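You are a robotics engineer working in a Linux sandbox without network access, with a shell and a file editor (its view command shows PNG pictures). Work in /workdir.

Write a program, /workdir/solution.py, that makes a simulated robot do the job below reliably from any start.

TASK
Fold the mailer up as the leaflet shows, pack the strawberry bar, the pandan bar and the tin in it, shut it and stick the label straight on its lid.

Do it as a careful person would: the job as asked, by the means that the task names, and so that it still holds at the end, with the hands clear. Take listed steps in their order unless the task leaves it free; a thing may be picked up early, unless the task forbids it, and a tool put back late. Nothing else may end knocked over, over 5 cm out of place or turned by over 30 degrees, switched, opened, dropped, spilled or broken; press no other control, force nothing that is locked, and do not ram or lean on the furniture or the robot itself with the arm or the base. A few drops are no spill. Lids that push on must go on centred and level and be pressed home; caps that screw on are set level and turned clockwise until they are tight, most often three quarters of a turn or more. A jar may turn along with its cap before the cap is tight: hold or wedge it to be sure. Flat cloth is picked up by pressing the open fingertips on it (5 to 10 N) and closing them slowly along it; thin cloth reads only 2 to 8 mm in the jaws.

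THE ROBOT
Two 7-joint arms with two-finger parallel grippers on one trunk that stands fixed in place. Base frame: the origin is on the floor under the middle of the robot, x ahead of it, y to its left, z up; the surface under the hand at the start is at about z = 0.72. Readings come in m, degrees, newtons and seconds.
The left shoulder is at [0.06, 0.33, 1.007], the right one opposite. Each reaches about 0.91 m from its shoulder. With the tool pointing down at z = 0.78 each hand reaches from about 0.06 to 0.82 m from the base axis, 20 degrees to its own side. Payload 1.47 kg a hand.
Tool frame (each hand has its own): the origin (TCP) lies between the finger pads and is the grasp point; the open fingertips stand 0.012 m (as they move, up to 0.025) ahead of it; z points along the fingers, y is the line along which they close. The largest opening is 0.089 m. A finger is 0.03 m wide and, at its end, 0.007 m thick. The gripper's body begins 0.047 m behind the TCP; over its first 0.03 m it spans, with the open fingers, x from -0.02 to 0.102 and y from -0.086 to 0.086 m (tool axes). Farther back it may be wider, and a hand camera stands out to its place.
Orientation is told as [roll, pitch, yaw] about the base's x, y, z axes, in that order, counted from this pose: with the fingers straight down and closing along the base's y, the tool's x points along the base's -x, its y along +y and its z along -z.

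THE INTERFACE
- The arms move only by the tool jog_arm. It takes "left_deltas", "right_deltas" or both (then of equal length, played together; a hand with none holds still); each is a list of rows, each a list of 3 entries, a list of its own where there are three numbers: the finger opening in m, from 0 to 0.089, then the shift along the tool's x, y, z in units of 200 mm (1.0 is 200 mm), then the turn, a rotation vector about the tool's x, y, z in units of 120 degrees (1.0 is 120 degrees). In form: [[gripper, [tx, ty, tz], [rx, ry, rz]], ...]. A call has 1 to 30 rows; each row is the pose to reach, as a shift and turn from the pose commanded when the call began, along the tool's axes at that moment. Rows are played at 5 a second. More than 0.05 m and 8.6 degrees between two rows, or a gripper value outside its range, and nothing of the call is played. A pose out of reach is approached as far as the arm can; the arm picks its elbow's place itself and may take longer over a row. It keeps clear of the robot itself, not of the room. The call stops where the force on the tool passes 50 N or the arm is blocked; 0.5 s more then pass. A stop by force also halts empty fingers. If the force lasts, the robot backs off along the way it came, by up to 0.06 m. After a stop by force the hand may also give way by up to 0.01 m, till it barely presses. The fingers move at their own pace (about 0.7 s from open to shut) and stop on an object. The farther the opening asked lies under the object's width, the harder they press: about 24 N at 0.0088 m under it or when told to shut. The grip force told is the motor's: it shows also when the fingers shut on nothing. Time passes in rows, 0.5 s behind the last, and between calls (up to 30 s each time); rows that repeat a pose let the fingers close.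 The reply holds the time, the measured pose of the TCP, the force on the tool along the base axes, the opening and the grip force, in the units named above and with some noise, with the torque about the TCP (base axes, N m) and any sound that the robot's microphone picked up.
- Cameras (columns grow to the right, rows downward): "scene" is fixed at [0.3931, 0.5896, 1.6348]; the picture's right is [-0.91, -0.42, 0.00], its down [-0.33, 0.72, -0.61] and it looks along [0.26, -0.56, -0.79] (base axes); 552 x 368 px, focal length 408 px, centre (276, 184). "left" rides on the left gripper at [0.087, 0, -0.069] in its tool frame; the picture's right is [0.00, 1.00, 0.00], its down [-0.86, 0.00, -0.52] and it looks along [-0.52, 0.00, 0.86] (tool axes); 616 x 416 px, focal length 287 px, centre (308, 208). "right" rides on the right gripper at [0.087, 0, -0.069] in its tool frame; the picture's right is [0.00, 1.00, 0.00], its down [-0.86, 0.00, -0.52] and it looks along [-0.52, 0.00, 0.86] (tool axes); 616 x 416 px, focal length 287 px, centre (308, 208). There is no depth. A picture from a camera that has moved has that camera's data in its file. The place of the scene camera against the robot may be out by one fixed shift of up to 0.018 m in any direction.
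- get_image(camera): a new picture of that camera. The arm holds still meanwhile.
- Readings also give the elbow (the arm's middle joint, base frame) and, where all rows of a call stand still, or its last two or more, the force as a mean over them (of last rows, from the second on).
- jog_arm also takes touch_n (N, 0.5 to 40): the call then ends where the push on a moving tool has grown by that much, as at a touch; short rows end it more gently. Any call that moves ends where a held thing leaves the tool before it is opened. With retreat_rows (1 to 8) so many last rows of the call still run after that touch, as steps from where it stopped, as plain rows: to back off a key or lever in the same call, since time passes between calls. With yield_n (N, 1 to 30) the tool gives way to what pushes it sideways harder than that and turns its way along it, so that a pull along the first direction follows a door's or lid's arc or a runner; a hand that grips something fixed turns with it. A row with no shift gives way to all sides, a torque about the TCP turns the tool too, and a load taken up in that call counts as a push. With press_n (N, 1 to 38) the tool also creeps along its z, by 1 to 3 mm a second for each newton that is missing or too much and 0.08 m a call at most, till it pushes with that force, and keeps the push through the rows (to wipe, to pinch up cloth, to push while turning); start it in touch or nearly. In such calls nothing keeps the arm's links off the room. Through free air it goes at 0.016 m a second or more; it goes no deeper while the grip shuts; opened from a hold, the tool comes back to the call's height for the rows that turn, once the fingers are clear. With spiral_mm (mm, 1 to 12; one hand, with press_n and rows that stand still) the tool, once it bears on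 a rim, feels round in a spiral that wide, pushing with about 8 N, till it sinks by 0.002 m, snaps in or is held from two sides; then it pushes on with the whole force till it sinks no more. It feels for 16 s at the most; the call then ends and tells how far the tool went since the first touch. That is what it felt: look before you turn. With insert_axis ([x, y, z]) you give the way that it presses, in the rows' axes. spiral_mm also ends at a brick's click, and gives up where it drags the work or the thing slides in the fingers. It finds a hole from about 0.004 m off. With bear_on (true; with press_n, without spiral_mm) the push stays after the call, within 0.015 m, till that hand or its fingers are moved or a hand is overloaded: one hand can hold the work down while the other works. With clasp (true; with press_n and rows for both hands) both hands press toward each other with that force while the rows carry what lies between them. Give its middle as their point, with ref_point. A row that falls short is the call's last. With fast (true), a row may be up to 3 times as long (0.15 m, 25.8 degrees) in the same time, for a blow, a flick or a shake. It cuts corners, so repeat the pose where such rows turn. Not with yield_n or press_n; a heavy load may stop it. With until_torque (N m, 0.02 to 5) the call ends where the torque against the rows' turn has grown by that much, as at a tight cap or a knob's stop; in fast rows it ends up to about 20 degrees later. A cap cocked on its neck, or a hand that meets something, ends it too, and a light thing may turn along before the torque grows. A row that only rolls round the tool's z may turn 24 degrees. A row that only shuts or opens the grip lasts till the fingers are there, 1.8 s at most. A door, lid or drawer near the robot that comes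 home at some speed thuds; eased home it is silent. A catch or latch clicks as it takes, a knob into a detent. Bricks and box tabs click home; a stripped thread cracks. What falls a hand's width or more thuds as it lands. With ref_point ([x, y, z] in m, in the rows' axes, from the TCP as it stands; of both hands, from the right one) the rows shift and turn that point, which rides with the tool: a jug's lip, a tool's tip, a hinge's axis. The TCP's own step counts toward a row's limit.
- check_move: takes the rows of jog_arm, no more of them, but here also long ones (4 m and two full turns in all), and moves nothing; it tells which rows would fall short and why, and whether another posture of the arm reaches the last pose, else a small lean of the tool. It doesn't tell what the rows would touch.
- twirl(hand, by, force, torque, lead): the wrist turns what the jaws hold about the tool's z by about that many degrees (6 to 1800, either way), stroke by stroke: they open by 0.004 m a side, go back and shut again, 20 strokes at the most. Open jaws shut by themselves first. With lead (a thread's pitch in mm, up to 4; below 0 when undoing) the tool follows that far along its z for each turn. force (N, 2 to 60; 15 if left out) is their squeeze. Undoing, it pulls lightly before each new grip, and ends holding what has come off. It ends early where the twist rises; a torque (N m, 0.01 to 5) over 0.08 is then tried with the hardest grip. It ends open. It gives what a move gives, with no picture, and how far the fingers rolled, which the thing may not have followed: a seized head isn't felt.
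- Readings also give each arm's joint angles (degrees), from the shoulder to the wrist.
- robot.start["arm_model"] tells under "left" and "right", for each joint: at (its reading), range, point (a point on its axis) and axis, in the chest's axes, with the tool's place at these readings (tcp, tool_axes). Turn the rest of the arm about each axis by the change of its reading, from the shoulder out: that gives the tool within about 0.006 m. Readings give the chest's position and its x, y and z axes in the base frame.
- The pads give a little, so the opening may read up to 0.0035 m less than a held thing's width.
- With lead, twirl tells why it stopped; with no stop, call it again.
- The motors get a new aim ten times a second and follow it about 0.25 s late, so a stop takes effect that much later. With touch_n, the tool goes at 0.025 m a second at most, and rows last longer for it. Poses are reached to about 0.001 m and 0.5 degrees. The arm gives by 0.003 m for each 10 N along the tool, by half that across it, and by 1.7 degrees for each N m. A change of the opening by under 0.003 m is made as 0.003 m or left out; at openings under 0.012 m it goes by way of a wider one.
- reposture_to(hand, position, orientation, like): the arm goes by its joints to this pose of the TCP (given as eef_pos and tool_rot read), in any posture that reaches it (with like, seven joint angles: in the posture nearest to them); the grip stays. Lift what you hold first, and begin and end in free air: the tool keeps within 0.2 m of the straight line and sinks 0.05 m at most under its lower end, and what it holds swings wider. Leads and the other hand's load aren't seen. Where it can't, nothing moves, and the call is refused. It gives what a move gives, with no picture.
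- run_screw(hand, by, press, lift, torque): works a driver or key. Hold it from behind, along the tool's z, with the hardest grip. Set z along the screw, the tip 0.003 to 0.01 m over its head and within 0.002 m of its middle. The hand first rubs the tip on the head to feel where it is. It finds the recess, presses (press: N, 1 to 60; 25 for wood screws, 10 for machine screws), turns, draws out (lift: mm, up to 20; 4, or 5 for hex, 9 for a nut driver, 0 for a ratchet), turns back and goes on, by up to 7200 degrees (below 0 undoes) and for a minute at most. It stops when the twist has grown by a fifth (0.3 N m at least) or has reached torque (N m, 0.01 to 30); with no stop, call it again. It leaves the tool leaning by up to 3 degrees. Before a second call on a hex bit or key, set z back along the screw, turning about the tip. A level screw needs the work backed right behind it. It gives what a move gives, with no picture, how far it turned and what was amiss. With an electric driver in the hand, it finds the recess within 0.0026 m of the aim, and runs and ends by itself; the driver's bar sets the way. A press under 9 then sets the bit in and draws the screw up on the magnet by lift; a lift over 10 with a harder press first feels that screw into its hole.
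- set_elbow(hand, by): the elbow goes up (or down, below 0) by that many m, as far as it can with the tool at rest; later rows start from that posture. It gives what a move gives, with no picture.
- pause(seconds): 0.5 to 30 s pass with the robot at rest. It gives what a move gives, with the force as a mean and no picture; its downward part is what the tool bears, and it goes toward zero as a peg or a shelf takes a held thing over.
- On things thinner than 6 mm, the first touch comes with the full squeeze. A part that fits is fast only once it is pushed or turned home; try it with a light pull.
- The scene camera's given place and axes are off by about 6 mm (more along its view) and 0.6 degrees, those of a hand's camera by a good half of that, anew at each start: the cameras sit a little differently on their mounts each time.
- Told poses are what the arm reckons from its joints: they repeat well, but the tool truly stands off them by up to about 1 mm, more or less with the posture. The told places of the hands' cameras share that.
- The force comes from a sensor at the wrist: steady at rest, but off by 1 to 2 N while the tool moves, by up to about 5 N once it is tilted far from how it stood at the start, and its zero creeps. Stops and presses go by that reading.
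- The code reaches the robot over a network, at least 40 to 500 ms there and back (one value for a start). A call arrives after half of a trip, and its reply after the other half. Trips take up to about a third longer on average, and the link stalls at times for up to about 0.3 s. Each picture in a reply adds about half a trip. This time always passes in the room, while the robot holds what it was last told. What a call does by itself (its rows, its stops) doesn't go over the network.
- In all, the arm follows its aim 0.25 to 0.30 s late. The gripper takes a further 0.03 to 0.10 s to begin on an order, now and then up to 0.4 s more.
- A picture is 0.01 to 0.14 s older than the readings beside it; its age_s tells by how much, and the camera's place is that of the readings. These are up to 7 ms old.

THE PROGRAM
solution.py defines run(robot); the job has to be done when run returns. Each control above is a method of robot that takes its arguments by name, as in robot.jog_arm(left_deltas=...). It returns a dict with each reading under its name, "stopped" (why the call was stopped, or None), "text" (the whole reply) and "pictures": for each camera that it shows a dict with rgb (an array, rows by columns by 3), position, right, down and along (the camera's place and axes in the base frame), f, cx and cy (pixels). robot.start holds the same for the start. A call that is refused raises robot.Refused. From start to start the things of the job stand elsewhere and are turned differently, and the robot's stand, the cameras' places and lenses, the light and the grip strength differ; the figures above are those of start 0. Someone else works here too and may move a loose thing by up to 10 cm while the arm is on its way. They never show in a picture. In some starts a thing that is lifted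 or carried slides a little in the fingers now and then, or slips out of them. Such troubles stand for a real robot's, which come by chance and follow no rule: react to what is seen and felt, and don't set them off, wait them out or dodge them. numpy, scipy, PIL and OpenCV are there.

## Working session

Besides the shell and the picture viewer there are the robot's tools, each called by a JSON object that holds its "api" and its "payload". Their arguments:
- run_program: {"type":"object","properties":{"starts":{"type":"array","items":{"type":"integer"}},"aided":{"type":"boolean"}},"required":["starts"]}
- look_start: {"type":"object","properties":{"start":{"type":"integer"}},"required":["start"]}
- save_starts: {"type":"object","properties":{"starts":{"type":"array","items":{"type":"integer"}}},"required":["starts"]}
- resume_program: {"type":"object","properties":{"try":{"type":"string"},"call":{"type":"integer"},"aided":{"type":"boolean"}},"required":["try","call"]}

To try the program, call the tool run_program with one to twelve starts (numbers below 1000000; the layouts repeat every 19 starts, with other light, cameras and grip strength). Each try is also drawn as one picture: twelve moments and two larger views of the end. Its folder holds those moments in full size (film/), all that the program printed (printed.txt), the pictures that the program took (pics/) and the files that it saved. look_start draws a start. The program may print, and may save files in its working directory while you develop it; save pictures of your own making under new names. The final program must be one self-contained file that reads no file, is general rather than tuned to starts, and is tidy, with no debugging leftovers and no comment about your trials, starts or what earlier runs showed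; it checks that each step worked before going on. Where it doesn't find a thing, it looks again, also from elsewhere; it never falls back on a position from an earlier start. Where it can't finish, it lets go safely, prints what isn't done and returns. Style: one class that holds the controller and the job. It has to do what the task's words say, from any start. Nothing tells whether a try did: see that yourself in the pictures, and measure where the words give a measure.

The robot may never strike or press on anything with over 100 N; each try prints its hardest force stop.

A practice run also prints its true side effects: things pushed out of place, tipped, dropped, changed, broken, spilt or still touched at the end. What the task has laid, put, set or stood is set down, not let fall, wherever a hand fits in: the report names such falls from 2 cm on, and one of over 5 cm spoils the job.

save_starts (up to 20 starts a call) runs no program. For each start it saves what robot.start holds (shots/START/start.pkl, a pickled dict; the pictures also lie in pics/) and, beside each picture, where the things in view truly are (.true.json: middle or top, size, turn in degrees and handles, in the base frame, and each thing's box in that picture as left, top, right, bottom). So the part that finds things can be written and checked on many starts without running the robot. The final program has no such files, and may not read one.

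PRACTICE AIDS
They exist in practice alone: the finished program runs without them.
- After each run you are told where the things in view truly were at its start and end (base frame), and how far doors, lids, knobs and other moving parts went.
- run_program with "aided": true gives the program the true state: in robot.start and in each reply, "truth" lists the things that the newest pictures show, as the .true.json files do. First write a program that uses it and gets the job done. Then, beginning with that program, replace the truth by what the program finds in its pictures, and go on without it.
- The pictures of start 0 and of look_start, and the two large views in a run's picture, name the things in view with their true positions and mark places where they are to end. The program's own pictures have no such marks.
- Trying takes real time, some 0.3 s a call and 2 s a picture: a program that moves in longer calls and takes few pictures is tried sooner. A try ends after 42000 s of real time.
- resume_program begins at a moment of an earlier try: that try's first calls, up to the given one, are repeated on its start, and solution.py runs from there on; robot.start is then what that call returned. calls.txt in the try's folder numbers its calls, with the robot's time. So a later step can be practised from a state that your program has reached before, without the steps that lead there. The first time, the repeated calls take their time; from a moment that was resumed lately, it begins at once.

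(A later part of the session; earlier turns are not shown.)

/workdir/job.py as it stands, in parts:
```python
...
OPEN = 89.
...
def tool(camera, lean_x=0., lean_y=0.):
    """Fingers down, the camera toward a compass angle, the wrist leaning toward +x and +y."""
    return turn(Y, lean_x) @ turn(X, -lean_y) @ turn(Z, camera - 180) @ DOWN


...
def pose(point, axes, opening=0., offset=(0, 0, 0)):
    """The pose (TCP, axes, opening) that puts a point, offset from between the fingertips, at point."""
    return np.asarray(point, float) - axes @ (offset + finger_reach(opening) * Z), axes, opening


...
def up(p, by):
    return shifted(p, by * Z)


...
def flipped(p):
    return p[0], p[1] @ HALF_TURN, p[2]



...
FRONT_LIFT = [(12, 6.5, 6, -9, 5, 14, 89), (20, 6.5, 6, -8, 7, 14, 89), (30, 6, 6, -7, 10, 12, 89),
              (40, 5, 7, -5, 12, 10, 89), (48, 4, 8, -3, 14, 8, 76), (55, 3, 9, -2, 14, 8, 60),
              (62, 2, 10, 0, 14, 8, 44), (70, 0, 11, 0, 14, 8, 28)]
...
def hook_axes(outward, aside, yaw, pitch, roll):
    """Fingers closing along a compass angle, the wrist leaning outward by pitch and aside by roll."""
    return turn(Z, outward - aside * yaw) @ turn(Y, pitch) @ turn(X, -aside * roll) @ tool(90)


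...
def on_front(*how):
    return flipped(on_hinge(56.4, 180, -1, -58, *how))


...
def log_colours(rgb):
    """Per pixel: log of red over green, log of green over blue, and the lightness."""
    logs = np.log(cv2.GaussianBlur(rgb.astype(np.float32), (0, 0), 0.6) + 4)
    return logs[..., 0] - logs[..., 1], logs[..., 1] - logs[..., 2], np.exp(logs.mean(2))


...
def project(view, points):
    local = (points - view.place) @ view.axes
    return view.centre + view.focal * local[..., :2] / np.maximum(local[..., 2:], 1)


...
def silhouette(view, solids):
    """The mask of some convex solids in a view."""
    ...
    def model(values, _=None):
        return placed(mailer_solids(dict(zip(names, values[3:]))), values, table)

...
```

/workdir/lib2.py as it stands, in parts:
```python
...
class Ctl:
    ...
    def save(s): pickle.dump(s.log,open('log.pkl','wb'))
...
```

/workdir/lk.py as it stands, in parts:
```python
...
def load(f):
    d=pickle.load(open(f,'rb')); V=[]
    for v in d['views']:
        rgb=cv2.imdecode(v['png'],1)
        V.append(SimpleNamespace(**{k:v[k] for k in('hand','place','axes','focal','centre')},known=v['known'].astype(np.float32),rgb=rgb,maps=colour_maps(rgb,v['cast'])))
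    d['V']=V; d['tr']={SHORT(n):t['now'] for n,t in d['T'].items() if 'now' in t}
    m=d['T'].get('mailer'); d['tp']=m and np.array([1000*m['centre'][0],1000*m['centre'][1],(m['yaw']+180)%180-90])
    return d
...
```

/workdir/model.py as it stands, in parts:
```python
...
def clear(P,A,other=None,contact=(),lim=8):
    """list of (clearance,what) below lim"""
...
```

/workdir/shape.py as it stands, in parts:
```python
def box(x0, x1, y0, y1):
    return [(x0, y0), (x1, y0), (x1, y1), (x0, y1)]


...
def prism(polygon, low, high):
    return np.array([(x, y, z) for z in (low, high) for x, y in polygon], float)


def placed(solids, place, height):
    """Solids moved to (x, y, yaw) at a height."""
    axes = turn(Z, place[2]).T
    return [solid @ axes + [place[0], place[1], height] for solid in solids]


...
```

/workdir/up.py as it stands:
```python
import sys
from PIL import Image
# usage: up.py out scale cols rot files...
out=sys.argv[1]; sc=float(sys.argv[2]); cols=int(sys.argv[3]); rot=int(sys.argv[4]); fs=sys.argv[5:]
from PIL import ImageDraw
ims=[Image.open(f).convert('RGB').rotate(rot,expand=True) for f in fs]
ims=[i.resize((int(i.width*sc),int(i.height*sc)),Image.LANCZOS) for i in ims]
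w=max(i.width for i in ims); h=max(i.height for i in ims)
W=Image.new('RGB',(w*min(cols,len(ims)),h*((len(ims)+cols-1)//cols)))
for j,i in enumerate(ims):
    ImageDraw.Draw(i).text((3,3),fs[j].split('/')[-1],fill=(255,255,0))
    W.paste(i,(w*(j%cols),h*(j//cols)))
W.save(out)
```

```bash
cd /workdir && cat model.py m2.py dry.py; cd runs; python3 ../up.py /workdir/v/a.png 1.2 2 0 068_start38/pics/577_scene.png 068_start46/pics/512_scene.png 068_start46/pics/170_scene.png 068_start46/pics/190_scene.png
```

```text
exec(open('/workdir/lib2.py').read())
import json,glob
def _mir(p): return [(x,-y) for x,y in p]
def _rect(x0,x1,y0,y1): return [(x0,y0),(x1,y0),(x1,y1),(x0,y1)]
PAN={'floor':(None,None,None,_rect(-56.4,56.4,-93,93)),
 'front':('floor',(-56.4,0),(0,1,0),_rect(-131,-56.4,-90,90)),
 'back':('floor',(56.4,0),(0,-1,0),_rect(56.4,131.7,-90,90)),
 'lid':('back',(131.7,0),(0,-1,0),_rect(131.7,241.5,-82,82)),
 'tuck':('lid',(241.5,0),(0,-1,0),[(241.5,-77.5),(290,-77.5),(304,-71.5),(310,-57.5),(310,57.5),(304,71.5),(290,77.5),(241.5,77.5)])}
for S,s in (('L',1),('R',-1)):
    m=(lambda p:p) if s>0 else _mir; ax=(s,0,0)
    ear=[(58.5,89.8),(129,89.8),(127.5,117),(113.5,142),(58.5,142)]
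    PAN[S+'be']=('back',(0,s*89.8),ax,m(ear)); PAN[S+'fe']=('front',(0,s*89.8),ax,m([(-x,y) for x,y in ear]))
    PAN[S+'o']=('floor',(0,s*93),ax,m(_rect(-57.5,57.5,93,168.4)))
    PAN[S+'t']=(S+'o',(0,s*168.4),ax,m(_rect(-54,54,168.4,175.2)))
    PAN[S+'i']=(S+'t',(0,s*175.2),ax,m([(-53.5,175.2),(53.5,175.2),(50.5,248.5),(-50.5,248.5)]))
    PAN[S+'w']=('lid',(0,s*81.8),ax,m([(134.5,81.8),(235,81.8),(212,147.5),(180,147.5),(160,130),(144,108)]))
def frames(A):
    T={}
    for n,(par,h,ax,poly) in PAN.items():
        if par is None: T[n]=(np.eye(3),np.zeros(3)); continue
        R,t=T[par]; Q=rot(ax,A.get(n,0)); c=np.array([*h,1.5]); T[n]=(R@Q,t+R@(c-Q@c))
    return T
def at(A,n,x,y,z=1.5):
    R,t=frames(A)[n]; return R@[x,y,z]+t
def poly_sd(poly,X):
    P=np.array(poly,float); E=np.roll(P,-1,0)-P; D=X[:,None,:]-P
    t=np.clip((D*E).sum(2)/(E*E).sum(1),0,1); d=np.linalg.norm(D-t[...,None]*E,axis=2).min(1)
    cr=E[:,0]*D[...,1]-E[:,1]*D[...,0]; ins=(cr>0).all(1)|(cr<0).all(1)
    return np.where(ins,-d,d)
def hand_boxes(g):
    z=tipz(g); B={}
    for s in (1,-1):
        k='+' if s>0 else '-'; y=lambda a,b:sorted((s*a,s*b))
        B['tip'+k]=((-15.5,15.5),y(g/2,g/2+6.5),(z-11,z)); B['fin'+k]=((-16,16),y(g/2,g/2+12),(z-42,z-11))
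        B['lnk'+k]=((-19,19),y(g/2+4,g/2+27),(z-56,z-38)); B['knu'+k]=((-19,19),y(max(0,g/2-12),50+g*.41),(min(z-76,-55),z-54))
    B['palm']=((-28,28),(-51,51),(-70,-47)); B['body']=((-38,38),(-51,51),(-150,-70))
    B['box']=((-60,-35),(-18,18),(-125,-85)); B['cam']=((72,112),(-20,20),(-103,-68)); B['stalk']=((38,85),(-6,6),(-140,-100))
    B['flange']=((-42,42),(-42,42),(-215,-150))
    return {k:np.array(v,float) for k,v in B.items()}
def box_pts(b,step):
    ax=[np.linspace(lo,hi,max(2,int(np.ceil((hi-lo)/step))+1)) for lo,hi in b]
    G=np.stack(np.meshgrid(*ax,indexing='ij'),-1).reshape(-1,3)
    return G[((G==b[:,0])|(G==b[:,1])).any(1)]
_hp={}
def hand_pts(g):
    g=round(g)
    if g not in _hp:
        L=[(k,box_pts(b,5 if k[:3] in('tip','fin') else 10)) for k,b in hand_boxes(g).items()]
        _hp[g]=(np.vstack([p for _,p in L]),np.array(sum([[k]*len(p) for k,p in L],[])))
    return _hp[g]
def box_sd(b,X):
    q=np.maximum(b[:,0]-X,X-b[:,1]); return np.linalg.norm(np.maximum(q,0),axis=1)+np.minimum(q.max(1),0)
def hand_sd(P,X,skip=()):
    Y=(X-P[0])@P[1]; best=(1e9,'')
    for k,b in hand_boxes(P[2]).items():
        if k[:3] not in skip: best=min(best,(box_sd(b,Y).min(),k))
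    return best
_pp={}
def pan_pts(n):
    if n not in _pp:
        P=np.array(PAN[n][3],float); G=np.stack(np.meshgrid(np.arange(P[:,0].min(),P[:,0].max(),6),np.arange(P[:,1].min(),P[:,1].max(),6)),-1).reshape(-1,2)
        G=G[poly_sd(P,G)<0]; E=[np.linspace(a,b,int(np.linalg.norm(b-a)/3)+2) for a,b in zip(P,np.roll(P,-1,0))]
        G=np.vstack([G]+E); _pp[n]=np.c_[G,np.full(len(G),1.5)]
    return _pp[n]
def clear(P,A,other=None,contact=(),lim=8):
    """list of (clearance,what) below lim"""
    out=[]; T=frames(A); H,names=hand_pts(P[2]); X=H@P[1].T+P[0]
    for n,(R,t) in T.items():
        d,k=hand_sd(P,pan_pts(n)@R.T+t,('tip','fin') if n in contact else ())
        if d-1.5<lim and not(n not in contact and k[:3]=='tip' and abs(R[2,2])>.999 and t[2]<1 and d>-1): out.append((round(d-1.5),k+'/'+n))
    m=np.array([k[:3] not in('tip','fin') for k in names]); i=np.argmin(np.where(m,X[:,2],1e9))
    if X[i,2]<lim+3: out.append((round(X[i,2]),names[i]+'/table'))
    if other is not None:
        d,k=hand_sd(other,X)
        if d<lim+15: out.append((round(d),'other '+k))
    return sorted(out)
def layouts():
    L={}
    for i in range(19):
        T={}
        for f in glob.glob(f'/workdir/shots/{i}/pics/*.true.json'):
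            for t in json.load(open(f))['things']: T[t['name']]=t
        L[i]=T
    return L
def draw(items,views=((-60,25),(0,0),(-90,0),(0,90)),sc=0.9,size=(400,330),ctr=(0,0,80)):
    """items: (angles, [hand poses]); one row of views each"""
    rows=[]
    for A,Hs,*tag in items:
        F=[]
        for n,(R,t) in frames(A).items(): F.append((np.c_[np.array(PAN[n][3]),np.full(len(PAN[n][3]),1.5)]@R.T+t,(190,150,100)))
        for j,P in enumerate(Hs):
            for k,b in hand_boxes(P[2]).items():
                for a in range(3):
                    for e in (0,1):
                        u,v=[i for i in range(3) if i!=a]; q=np.zeros((4,3)); q[:,a]=b[a,e]; q[:,u]=b[u,[0,1,1,0]]; q[:,v]=b[v,[0,0,1,1]]
                        F.append((q@P[1].T+P[0],(90,90,90) if k in('cam','stalk') else [(120,160,230),(230,130,130)][j]))
        ims=[]
        for az,el in views:
            V=np.array([[0,-1,0],[0,0,-1],[1,0,0]])@rot('y',-el)@rot('z',-az); im=np.full((size[1],size[0],3),255,np.uint8); zb=np.full(im.shape[:2],1e9)
            yy,xx=np.mgrid[:size[1],:size[0]]
            for q,col in F:
                c=(q-ctr)@V.T*sc+[size[0]/2,size[1]/2,0]; n=np.cross(c[1]-c[0],c[2]-c[0]); n/=np.linalg.norm(n)+1e-9
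                m=np.zeros(zb.shape,np.uint8); cv2.fillPoly(m,[np.round(c[:,:2]).astype(np.int32)],1); cv2.polylines(m,[np.round(c[:,:2]).astype(np.int32)],True,2)
                z=np.clip(c[0,2]-((xx-c[0,0])*n[0]+(yy-c[0,1])*n[1])/(n[2] if abs(n[2])>1e-3 else 1e-3),c[:,2].min(),c[:,2].max())-(m==2)*1.5
                w=(m>0)&(z<zb); zb[w]=z[w]; im[w&(m==1)]=np.array(col)*(0.65+0.35*abs(n[2])); im[w&(m==2)]=40
            if tag: cv2.putText(im,str(tag[0]),(3,14),0,0.5,(0,0,0),1)
            ims.append(im)
        rows.append(np.hstack(ims))
    from PIL import Image; Image.fromarray(np.vstack(rows)).save('/workdir/v/a.png')
exec(open('/workdir/model.py').read())
_p=pose
exec(open('/workdir/core.py').read())
class FakeRobot:
    def __init__(s,i): s.start=pickle.load(open(f'/workdir/shots/{i}/start.pkl','rb'))
J=Job(FakeRobot(8))
def pushed(P,A,n,lo,hi,step=2):
    """least angle of panel n, from lo on, that is free of the hand"""
    for a in np.arange(lo,hi,step):
        R,t=frames({**A,n:a})[n]; d,k=hand_sd(P,pan_pts(n)@R.T+t)
        if d>=1.5: return a
    return hi
def contact(P,A,n):
    R,t=frames(A)[n]; Q=pan_pts(n); Yy=((Q@R.T+t)-P[0])@P[1]
    D=np.array([box_sd(b,Yy) for b in hand_boxes(P[2]).values()]); k,i=np.unravel_index(D.argmin(),D.shape)
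    return list(hand_boxes(0))[k],Q[i,:2].round().astype(int).tolist()
def lowest(P):
    H,n=hand_pts(P[2]); return (H@P[1].T+P[0])[:,2].min()
exec(open('/workdir/model.py').read())
exec(open('/workdir/job.py').read())
rep=lambda *a:0
class FakeRobot:
    def __init__(s,i): s.start=pickle.load(open(f'/workdir/shots/{i}/start.pkl','rb'))
class Dry(Job):
    def __init__(s):
        Job.__init__(s,FakeRobot(8)); s.rec=[]; s.paths=[]
    def S(s,*a): pass
    def pic(s,*a): pass
    def park(s,h): s.aim[h]=s.to_base(pose([0,500*(1 if h==s.near else -1),400],tool(0)))
    def approach(s,h,path,height=CLEAR):
        over=up(path[0],max(0,height-path[0][0][2])); s.aim[h]=s.to_base(opened(over,0)); s.paths.append((h,[over,*path]))
    def move(s,hand,*path,other=None,**k):
        paths={hand:path}
        if other: paths[HANDS[hand=='left']]=other
        for h,r in s.rows(paths,15,8).items():
            s.rec+=[(h,s.to_frame(p)) for p in r]; s.aim[h]=r[-1]
        return True
    def touch(s,h,goal,**k): s.move(h,up(goal,6)); return up(goal,6)
    def bear(s,*a,**k): pass
    def actual(s,h): return s.aimed(h)
    def force(s,h): return np.array([0,0,3.])
    def compliance(s,h): return 0.1*np.eye(3)
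def ears(c): pin=c.pin_floor(); c.move(c.far,up(pin,8)); c.hold_down(c.far,pin,22); c.fold_ear(1); c.fold_ear(-1); c.leave_floor()
STG={'back':lambda c:c.raise_back(),'back2':lambda c:c.crease_back(),'front':lambda c:c.raise_front(),'front2':lambda c:c.crease_front(),'ears':ears,'side':lambda c:c.fold_side(),
 'wing':lambda c:(c.fold_wing(156),c.let_go_tuck()),'tuck':lambda c:(c.crease_tuck(),c.tuck_in())}
def record(name):
    c=Dry(); c.set_frame((400,0,0)); STG[name](c); return c
```

View /workdir/v/a.png

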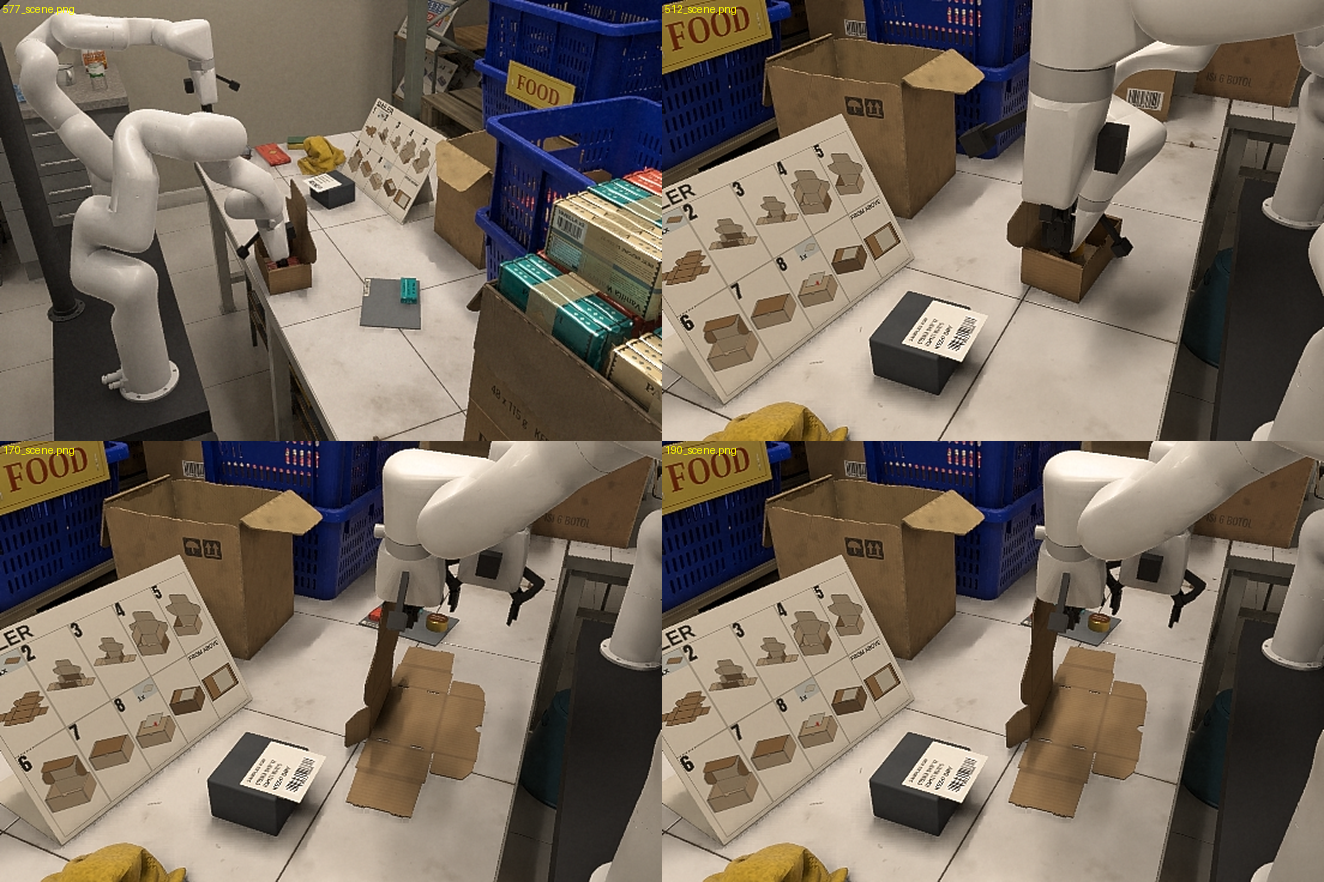

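```bash
cd /workdir && python3 - <<'E'
import pickle,numpy as np
for r,ns in (('068_start46',(456,457)),('068_start38',(517,518)),('067_start38',(492,493))):
    L=pickle.load(open(f'/workdir/runs/{r}/log.pkl','rb'))
    for o in L:
        if o['n'] in ns:
            print(r,o['n'],o['time_s'],o['stopped'],[l for l in o['text'].split('\n') if not l.startswith(('left_','right_','chest','time'))])
            print('   ',o['right_eef_pos'],o['right_tool_rot'],o['right_contact_force'],o['right_wrist_torque'],[(t['name'],t['centre'],t['yaw'],t['tilt']) for t in o.get('truth') or [] if t['name'] in('tin','mailer','strawberry bar')])
E
cd runs/068_start38/pics; python3 - <<'E'
from PIL import Image
a=Image.open('577_scene.png').crop((170,130,290,260)).resize((720,780),Image.LANCZOS); b=Image.open('../../068_start46/pics/512_scene.png').crop((280,130,400,260)).resize((720,780),Image.LANCZOS)
W=Image.new('RGB',(1440,780)); W.paste(a,(0,0)); W.paste(b,(720,0)); W.save('/workdir/v/a.png')
E
```

```text
068_start46 456 882.9 None ["right joints allow a turn about the tool's z of: [340.0, -90.0]", 'stops so far: 2, the hardest at 68 N']
    [0.4703, 0.0492, 0.7823] [1.4, -18.0, -8.4] [0.2, -0.2, 0.1] [0.03, 0.04, 0.02] [('mailer', [0.45, 0.021, 0.721], -98.0, 0), ('strawberry bar', [0.591, -0.286, 0.735], 170.0, 0), ('tin', [0.473, 0.011, 0.735], -6.0, 0)]
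068_start46 457 885.9 stopped in row 11 (right hand): the force on the tool passed its limit at 50 N (the readings are from after the stop); the commanded pose is now the measured one ["right joints allow a turn about the tool's z of: [330.0, -90.0]", 'stops so far: 3, the hardest at 68 N', 'stopped in row 11 (right hand): the force on the tool passed its limit at 50 N (the readings are from after the stop); the commanded pose is now the measured one']
    [0.4664, 0.0136, 0.7614] [-12.8, -18.5, -8.0] [0.3, 0.2, 0.2] [-0.01, 0.06, -0.01] [('mailer', [0.45, 0.021, 0.721], -98.0, 0), ('strawberry bar', [0.591, -0.286, 0.735], 170.0, 0), ('tin', [0.465, -0.029, 0.735], -11.0, 0)]
068_start38 517 1115.3 None ["right joints allow a turn about the tool's z of: [350.0, -80.0]"]
    [0.4574, -0.0475, 0.7756] [-1.2, -10.0, -4.0] [-0.2, -0.1, 0.0] [0.04, -0.02, 0.01] [('mailer', [0.461, -0.028, 0.721], -94.0, 0), ('strawberry bar', [0.468, -0.015, 0.732], -4.0, 0), ('tin', [0.482, -0.083, 0.735], -1.0, 0)]
068_start38 518 1116.9 stopped in row 4 (right hand): the force on the tool passed its limit at 50 N (the readings are from after the stop); the commanded pose is now the measured one ["right joints allow a turn about the tool's z of: [360.0, -80.0]", 'stops so far: 1, the hardest at 50 N', 'stopped in row 4 (right hand): the force on the tool passed its limit at 50 N (the readings are from after the stop); the commanded pose is now the measured one']
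    [0.4576, -0.047, 0.7579] [-1.4, -10.0, -4.0] [-0.4, 0.0, -0.1] [0.03, -0.05, 0.02] [('mailer', [0.461, -0.028, 0.721], -94.0, 0), ('strawberry bar', [0.468, -0.011, 0.732], -4.0, 0), ('tin', [0.484, -0.086, 0.735], 1.0, 0)]
067_start38 492 990.7 None ["right joints allow a turn about the tool's z of: [350.0, -80.0]", 'stops so far: 1, the hardest at 62 N']
    [0.4578, -0.048, 0.7761] [-1.5, -9.9, -4.0] [-0.3, 0.1, 0.0] [0.01, -0.04, 0.0] [('mailer', [0.462, -0.028, 0.721], -94.0, 0), ('strawberry bar', [0.467, -0.016, 0.732], -4.0, 0), ('tin', [0.483, -0.084, 0.735], 3.0, 0)]
067_start38 493 993.3 None ["right joints allow a turn about the tool's z of: [360.0, -80.0]", 'stops so far: 1, the hardest at 62 N']
    [0.4614, -0.0086, 0.7546] [11.8, -10.2, -3.9] [-0.3, -0.9, 3.7] [0.05, -0.01, 0.01] [('mailer', [0.462, -0.028, 0.721], -94.0, 0), ('strawberry bar', [0.469, 0.027, 0.732], -2.0, 0), ('tin', [0.483, -0.084, 0.735], 3.0, 0)]
```

View /workdir/v/a.png

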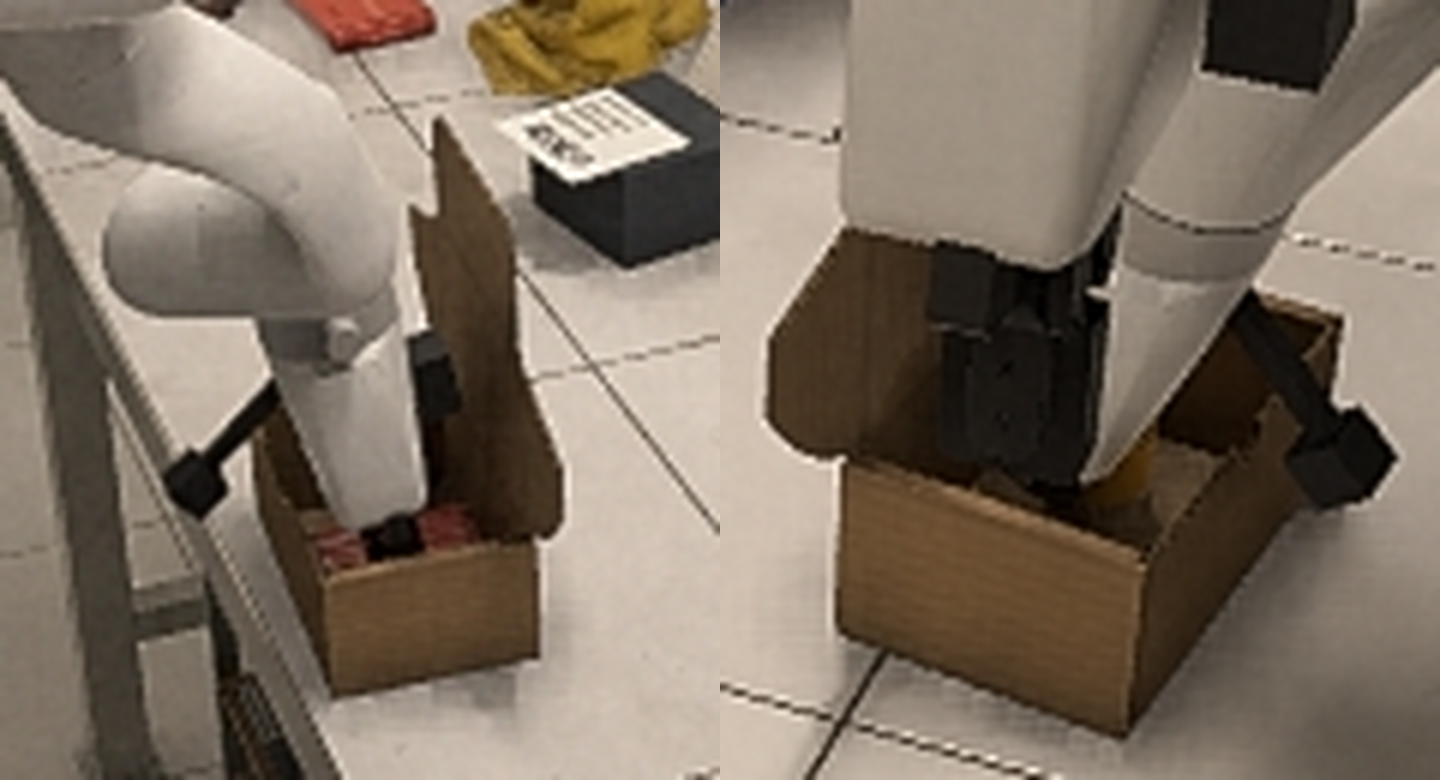

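```bash
cd /workdir && cat > t20.py <<'E'
exec(open('/workdir/model.py').read())
exec(open('/workdir/job.py').read())
BOX={'back':90,'front':90,**{s+p:90 for s in 'LR' for p in('be','fe','o','t','i')}}
for item,x,lean,z,y0,y1 in (('tin',22,-18,15,-8,-51),('bar',-4,-10,12,9,53)):
    w=52 if item=='tin' else 42; way=np.sign(y1-y0)
    for R in (24,28,32):
        out=[]
        for s in np.linspace(0,1,6):
            y=y0+s*(y1-y0); r=R*s**0.8
            P=pose([x,y-way*w/2,z],tool(180,lean,-way*r),w+6,(0,-way*(w+6)/2,0))
            c=clear(P,BOX,lim=8); out.append(c[0] if c else '')
        print(item,R,out)
# front pin
A={'back':97,'lid':2,'Lbe':-36,'Rbe':-36}
path=[(0,flipped(pose([-138,30,0],hook_axes(180,-1,6,2.5,0),OPEN,(14,OPEN/2,0))))]+[(a,on_front(a,74.6,*r)) for a,_,*r in FRONT_LIFT]+[(a,on_front(a,63,0,0,14,8,22)) for a in(80,90)]
for p,t in (((12,-15,9),(-90,0,-22)),((-20,-35,9),(180,-3,-24)),((-20,-45,9),(180,-4,-24)),((-18,-40,9),(195,-5,-24)),((-18,-40,9),(210,-5,-24))):
    pin=pose(p,tool(*t)); print(p,t,[clear(up(pin,h),A,lim=5)[:1] for h in(0,60,120,180)])
    print('    ',[[c for c in clear(pin,{**A,'front':a},P,lim=5) if 'other' in c[1] or 'front' in c[1] or 'fe' in c[1]][:2] for a,P in path])
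E
python3 t20.py
```

```text
tin 24 [(0, 'knu-/Ri'), (-2, 'knu-/Ri'), (0, 'knu-/Ri'), (5, 'knu-/Ri'), (2, 'lnk-/Ri'), (-2, 'lnk-/Ri')]
tin 28 [(0, 'knu-/Ri'), (0, 'knu-/Ri'), (3, 'knu-/Ri'), '', (5, 'lnk-/Ri'), (3, 'lnk-/Rt')]
tin 32 [(0, 'knu-/Ri'), (1, 'knu-/Ri'), (6, 'knu-/Ri'), (8, 'box/lid'), (7, 'box/lid'), (5, 'tip-/Ri')]
bar 24 [(3, 'knu+/Li'), (1, 'knu+/Li'), (1, 'knu+/Li'), (6, 'knu+/Li'), (4, 'lnk+/Li'), (0, 'lnk+/Li')]
bar 28 [(3, 'knu+/Li'), (2, 'knu+/Li'), (4, 'knu+/Li'), (6, 'body/front'), (2, 'body/front'), (1, 'body/front')]
bar 32 [(3, 'knu+/Li'), (4, 'knu+/Li'), (7, 'knu+/Li'), (4, 'body/front'), (1, 'body/front'), (1, 'body/front')]
(12, -15, 9) (-90, 0, -22) [[(-29, 'body/lid')], [(-36, 'body/tuck')], [(-37, 'body/tuck')], [(-10, 'knu-/tuck')]]
     [[], [], [], [], [], [], [], [], [], [], []]
(-20, -35, 9) (180, -3, -24) [[(1, 'box/Rw')], [(-7, 'box/tuck')], [(-9, 'box/tuck')], []]
     [[], [], [], [], [], [], [], [], [], [], [(0, 'body/Rfe'), (3, 'palm/front')]]
(-20, -45, 9) (180, -4, -24) [[(3, 'box/Rw')], [(-4, 'box/lid')], [(-2, 'box/tuck')], []]
     [[], [], [], [], [], [], [], [], [], [], [(2, 'palm/Rfe'), (2, 'palm/front')]]
(-18, -40, 9) (195, -5, -24) [[(2, 'box/Rw')], [(-5, 'box/Rw')], [(-9, 'box/tuck')], []]
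     [[], [], [], [], [], [], [], [], [], [], [(-1, 'palm/front'), (4, 'body/Rfe')]]
(-18, -40, 9) (210, -5, -24) [[(3, 'box/Rw')], [(-4, 'box/tuck')], [(-9, 'box/tuck')], []]
     [[], [], [], [], [], [], [], [(4, 'cam/Rfe')], [(1, 'cam/Rfe')], [(2, 'palm/front')], [(-8, 'knu+/front')]]
```

```bash
cd /workdir && ls runs/067_start38/pics | awk -F_ '$1>555 && $1<600' | grep png | tr '\n' ' '; python3 - <<'E'
exec(open('/workdir/lk.py').read())
rows=[]
for f,i,box_ in (('/workdir/runs/067_start38/look_530.pkl',0,None),('/workdir/runs/067_start38/look_530.pkl',1,None),('/workdir/runs/067_start38/look_584.pkl',1,None)):
    d=load(f); v=d['V'][i]; cast=d['views'][i]['cast']; rgb=v.rgb
    x,y=project(v,np.r_[d['place'][:2],740]).astype(int)
    red,yel,light=log_colours(rgb); red-=cast[0]; yel-=cast[1]
    brown=1.53*red+2.53*yel; hue=.86*red-.52*yel
    c=lambda a:cv2.resize(a[max(0,y-60):y+60,x-80:x+80],(400,300),interpolation=cv2.INTER_NEAREST)
    g=lambda a:np.dstack([c((255*np.clip(a,0,1)).astype(np.uint8))]*3)
    rows.append(np.hstack([c(np.ascontiguousarray(rgb))[...,::-1],g(brown/3),g(hue+.5)]))
    m=silhouette(v,placed([prism(box(-50,50,-80,80),3,3)],d['place'],720))>0
    print(np.percentile(brown[m],[10,30,50,70,90,97,99]).round(2).tolist(),np.percentile(hue[m],[1,10,30,50,70,90]).round(2).tolist())
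cv2.imwrite('/workdir/v/a.png',np.vstack(rows))
E
```

```text
556_right.png 561_right.png 568_right.png 579_right.png 583_left.png 587_right.png [-0.68, 0.25, 0.73, 0.93, 1.23, 2.08, 3.04] [-0.53, -0.35, -0.11, 0.01, 0.06, 0.28]
[-1.13, 0.44, 0.94, 1.09, 1.56, 1.96, 2.28] [-0.81, -0.58, -0.13, 0.01, 0.07, 0.48]
[-1.29, 0.88, 1.09, 1.35, 1.84, 2.09, 2.81] [-0.95, -0.67, -0.05, 0.02, 0.09, 0.57]
```

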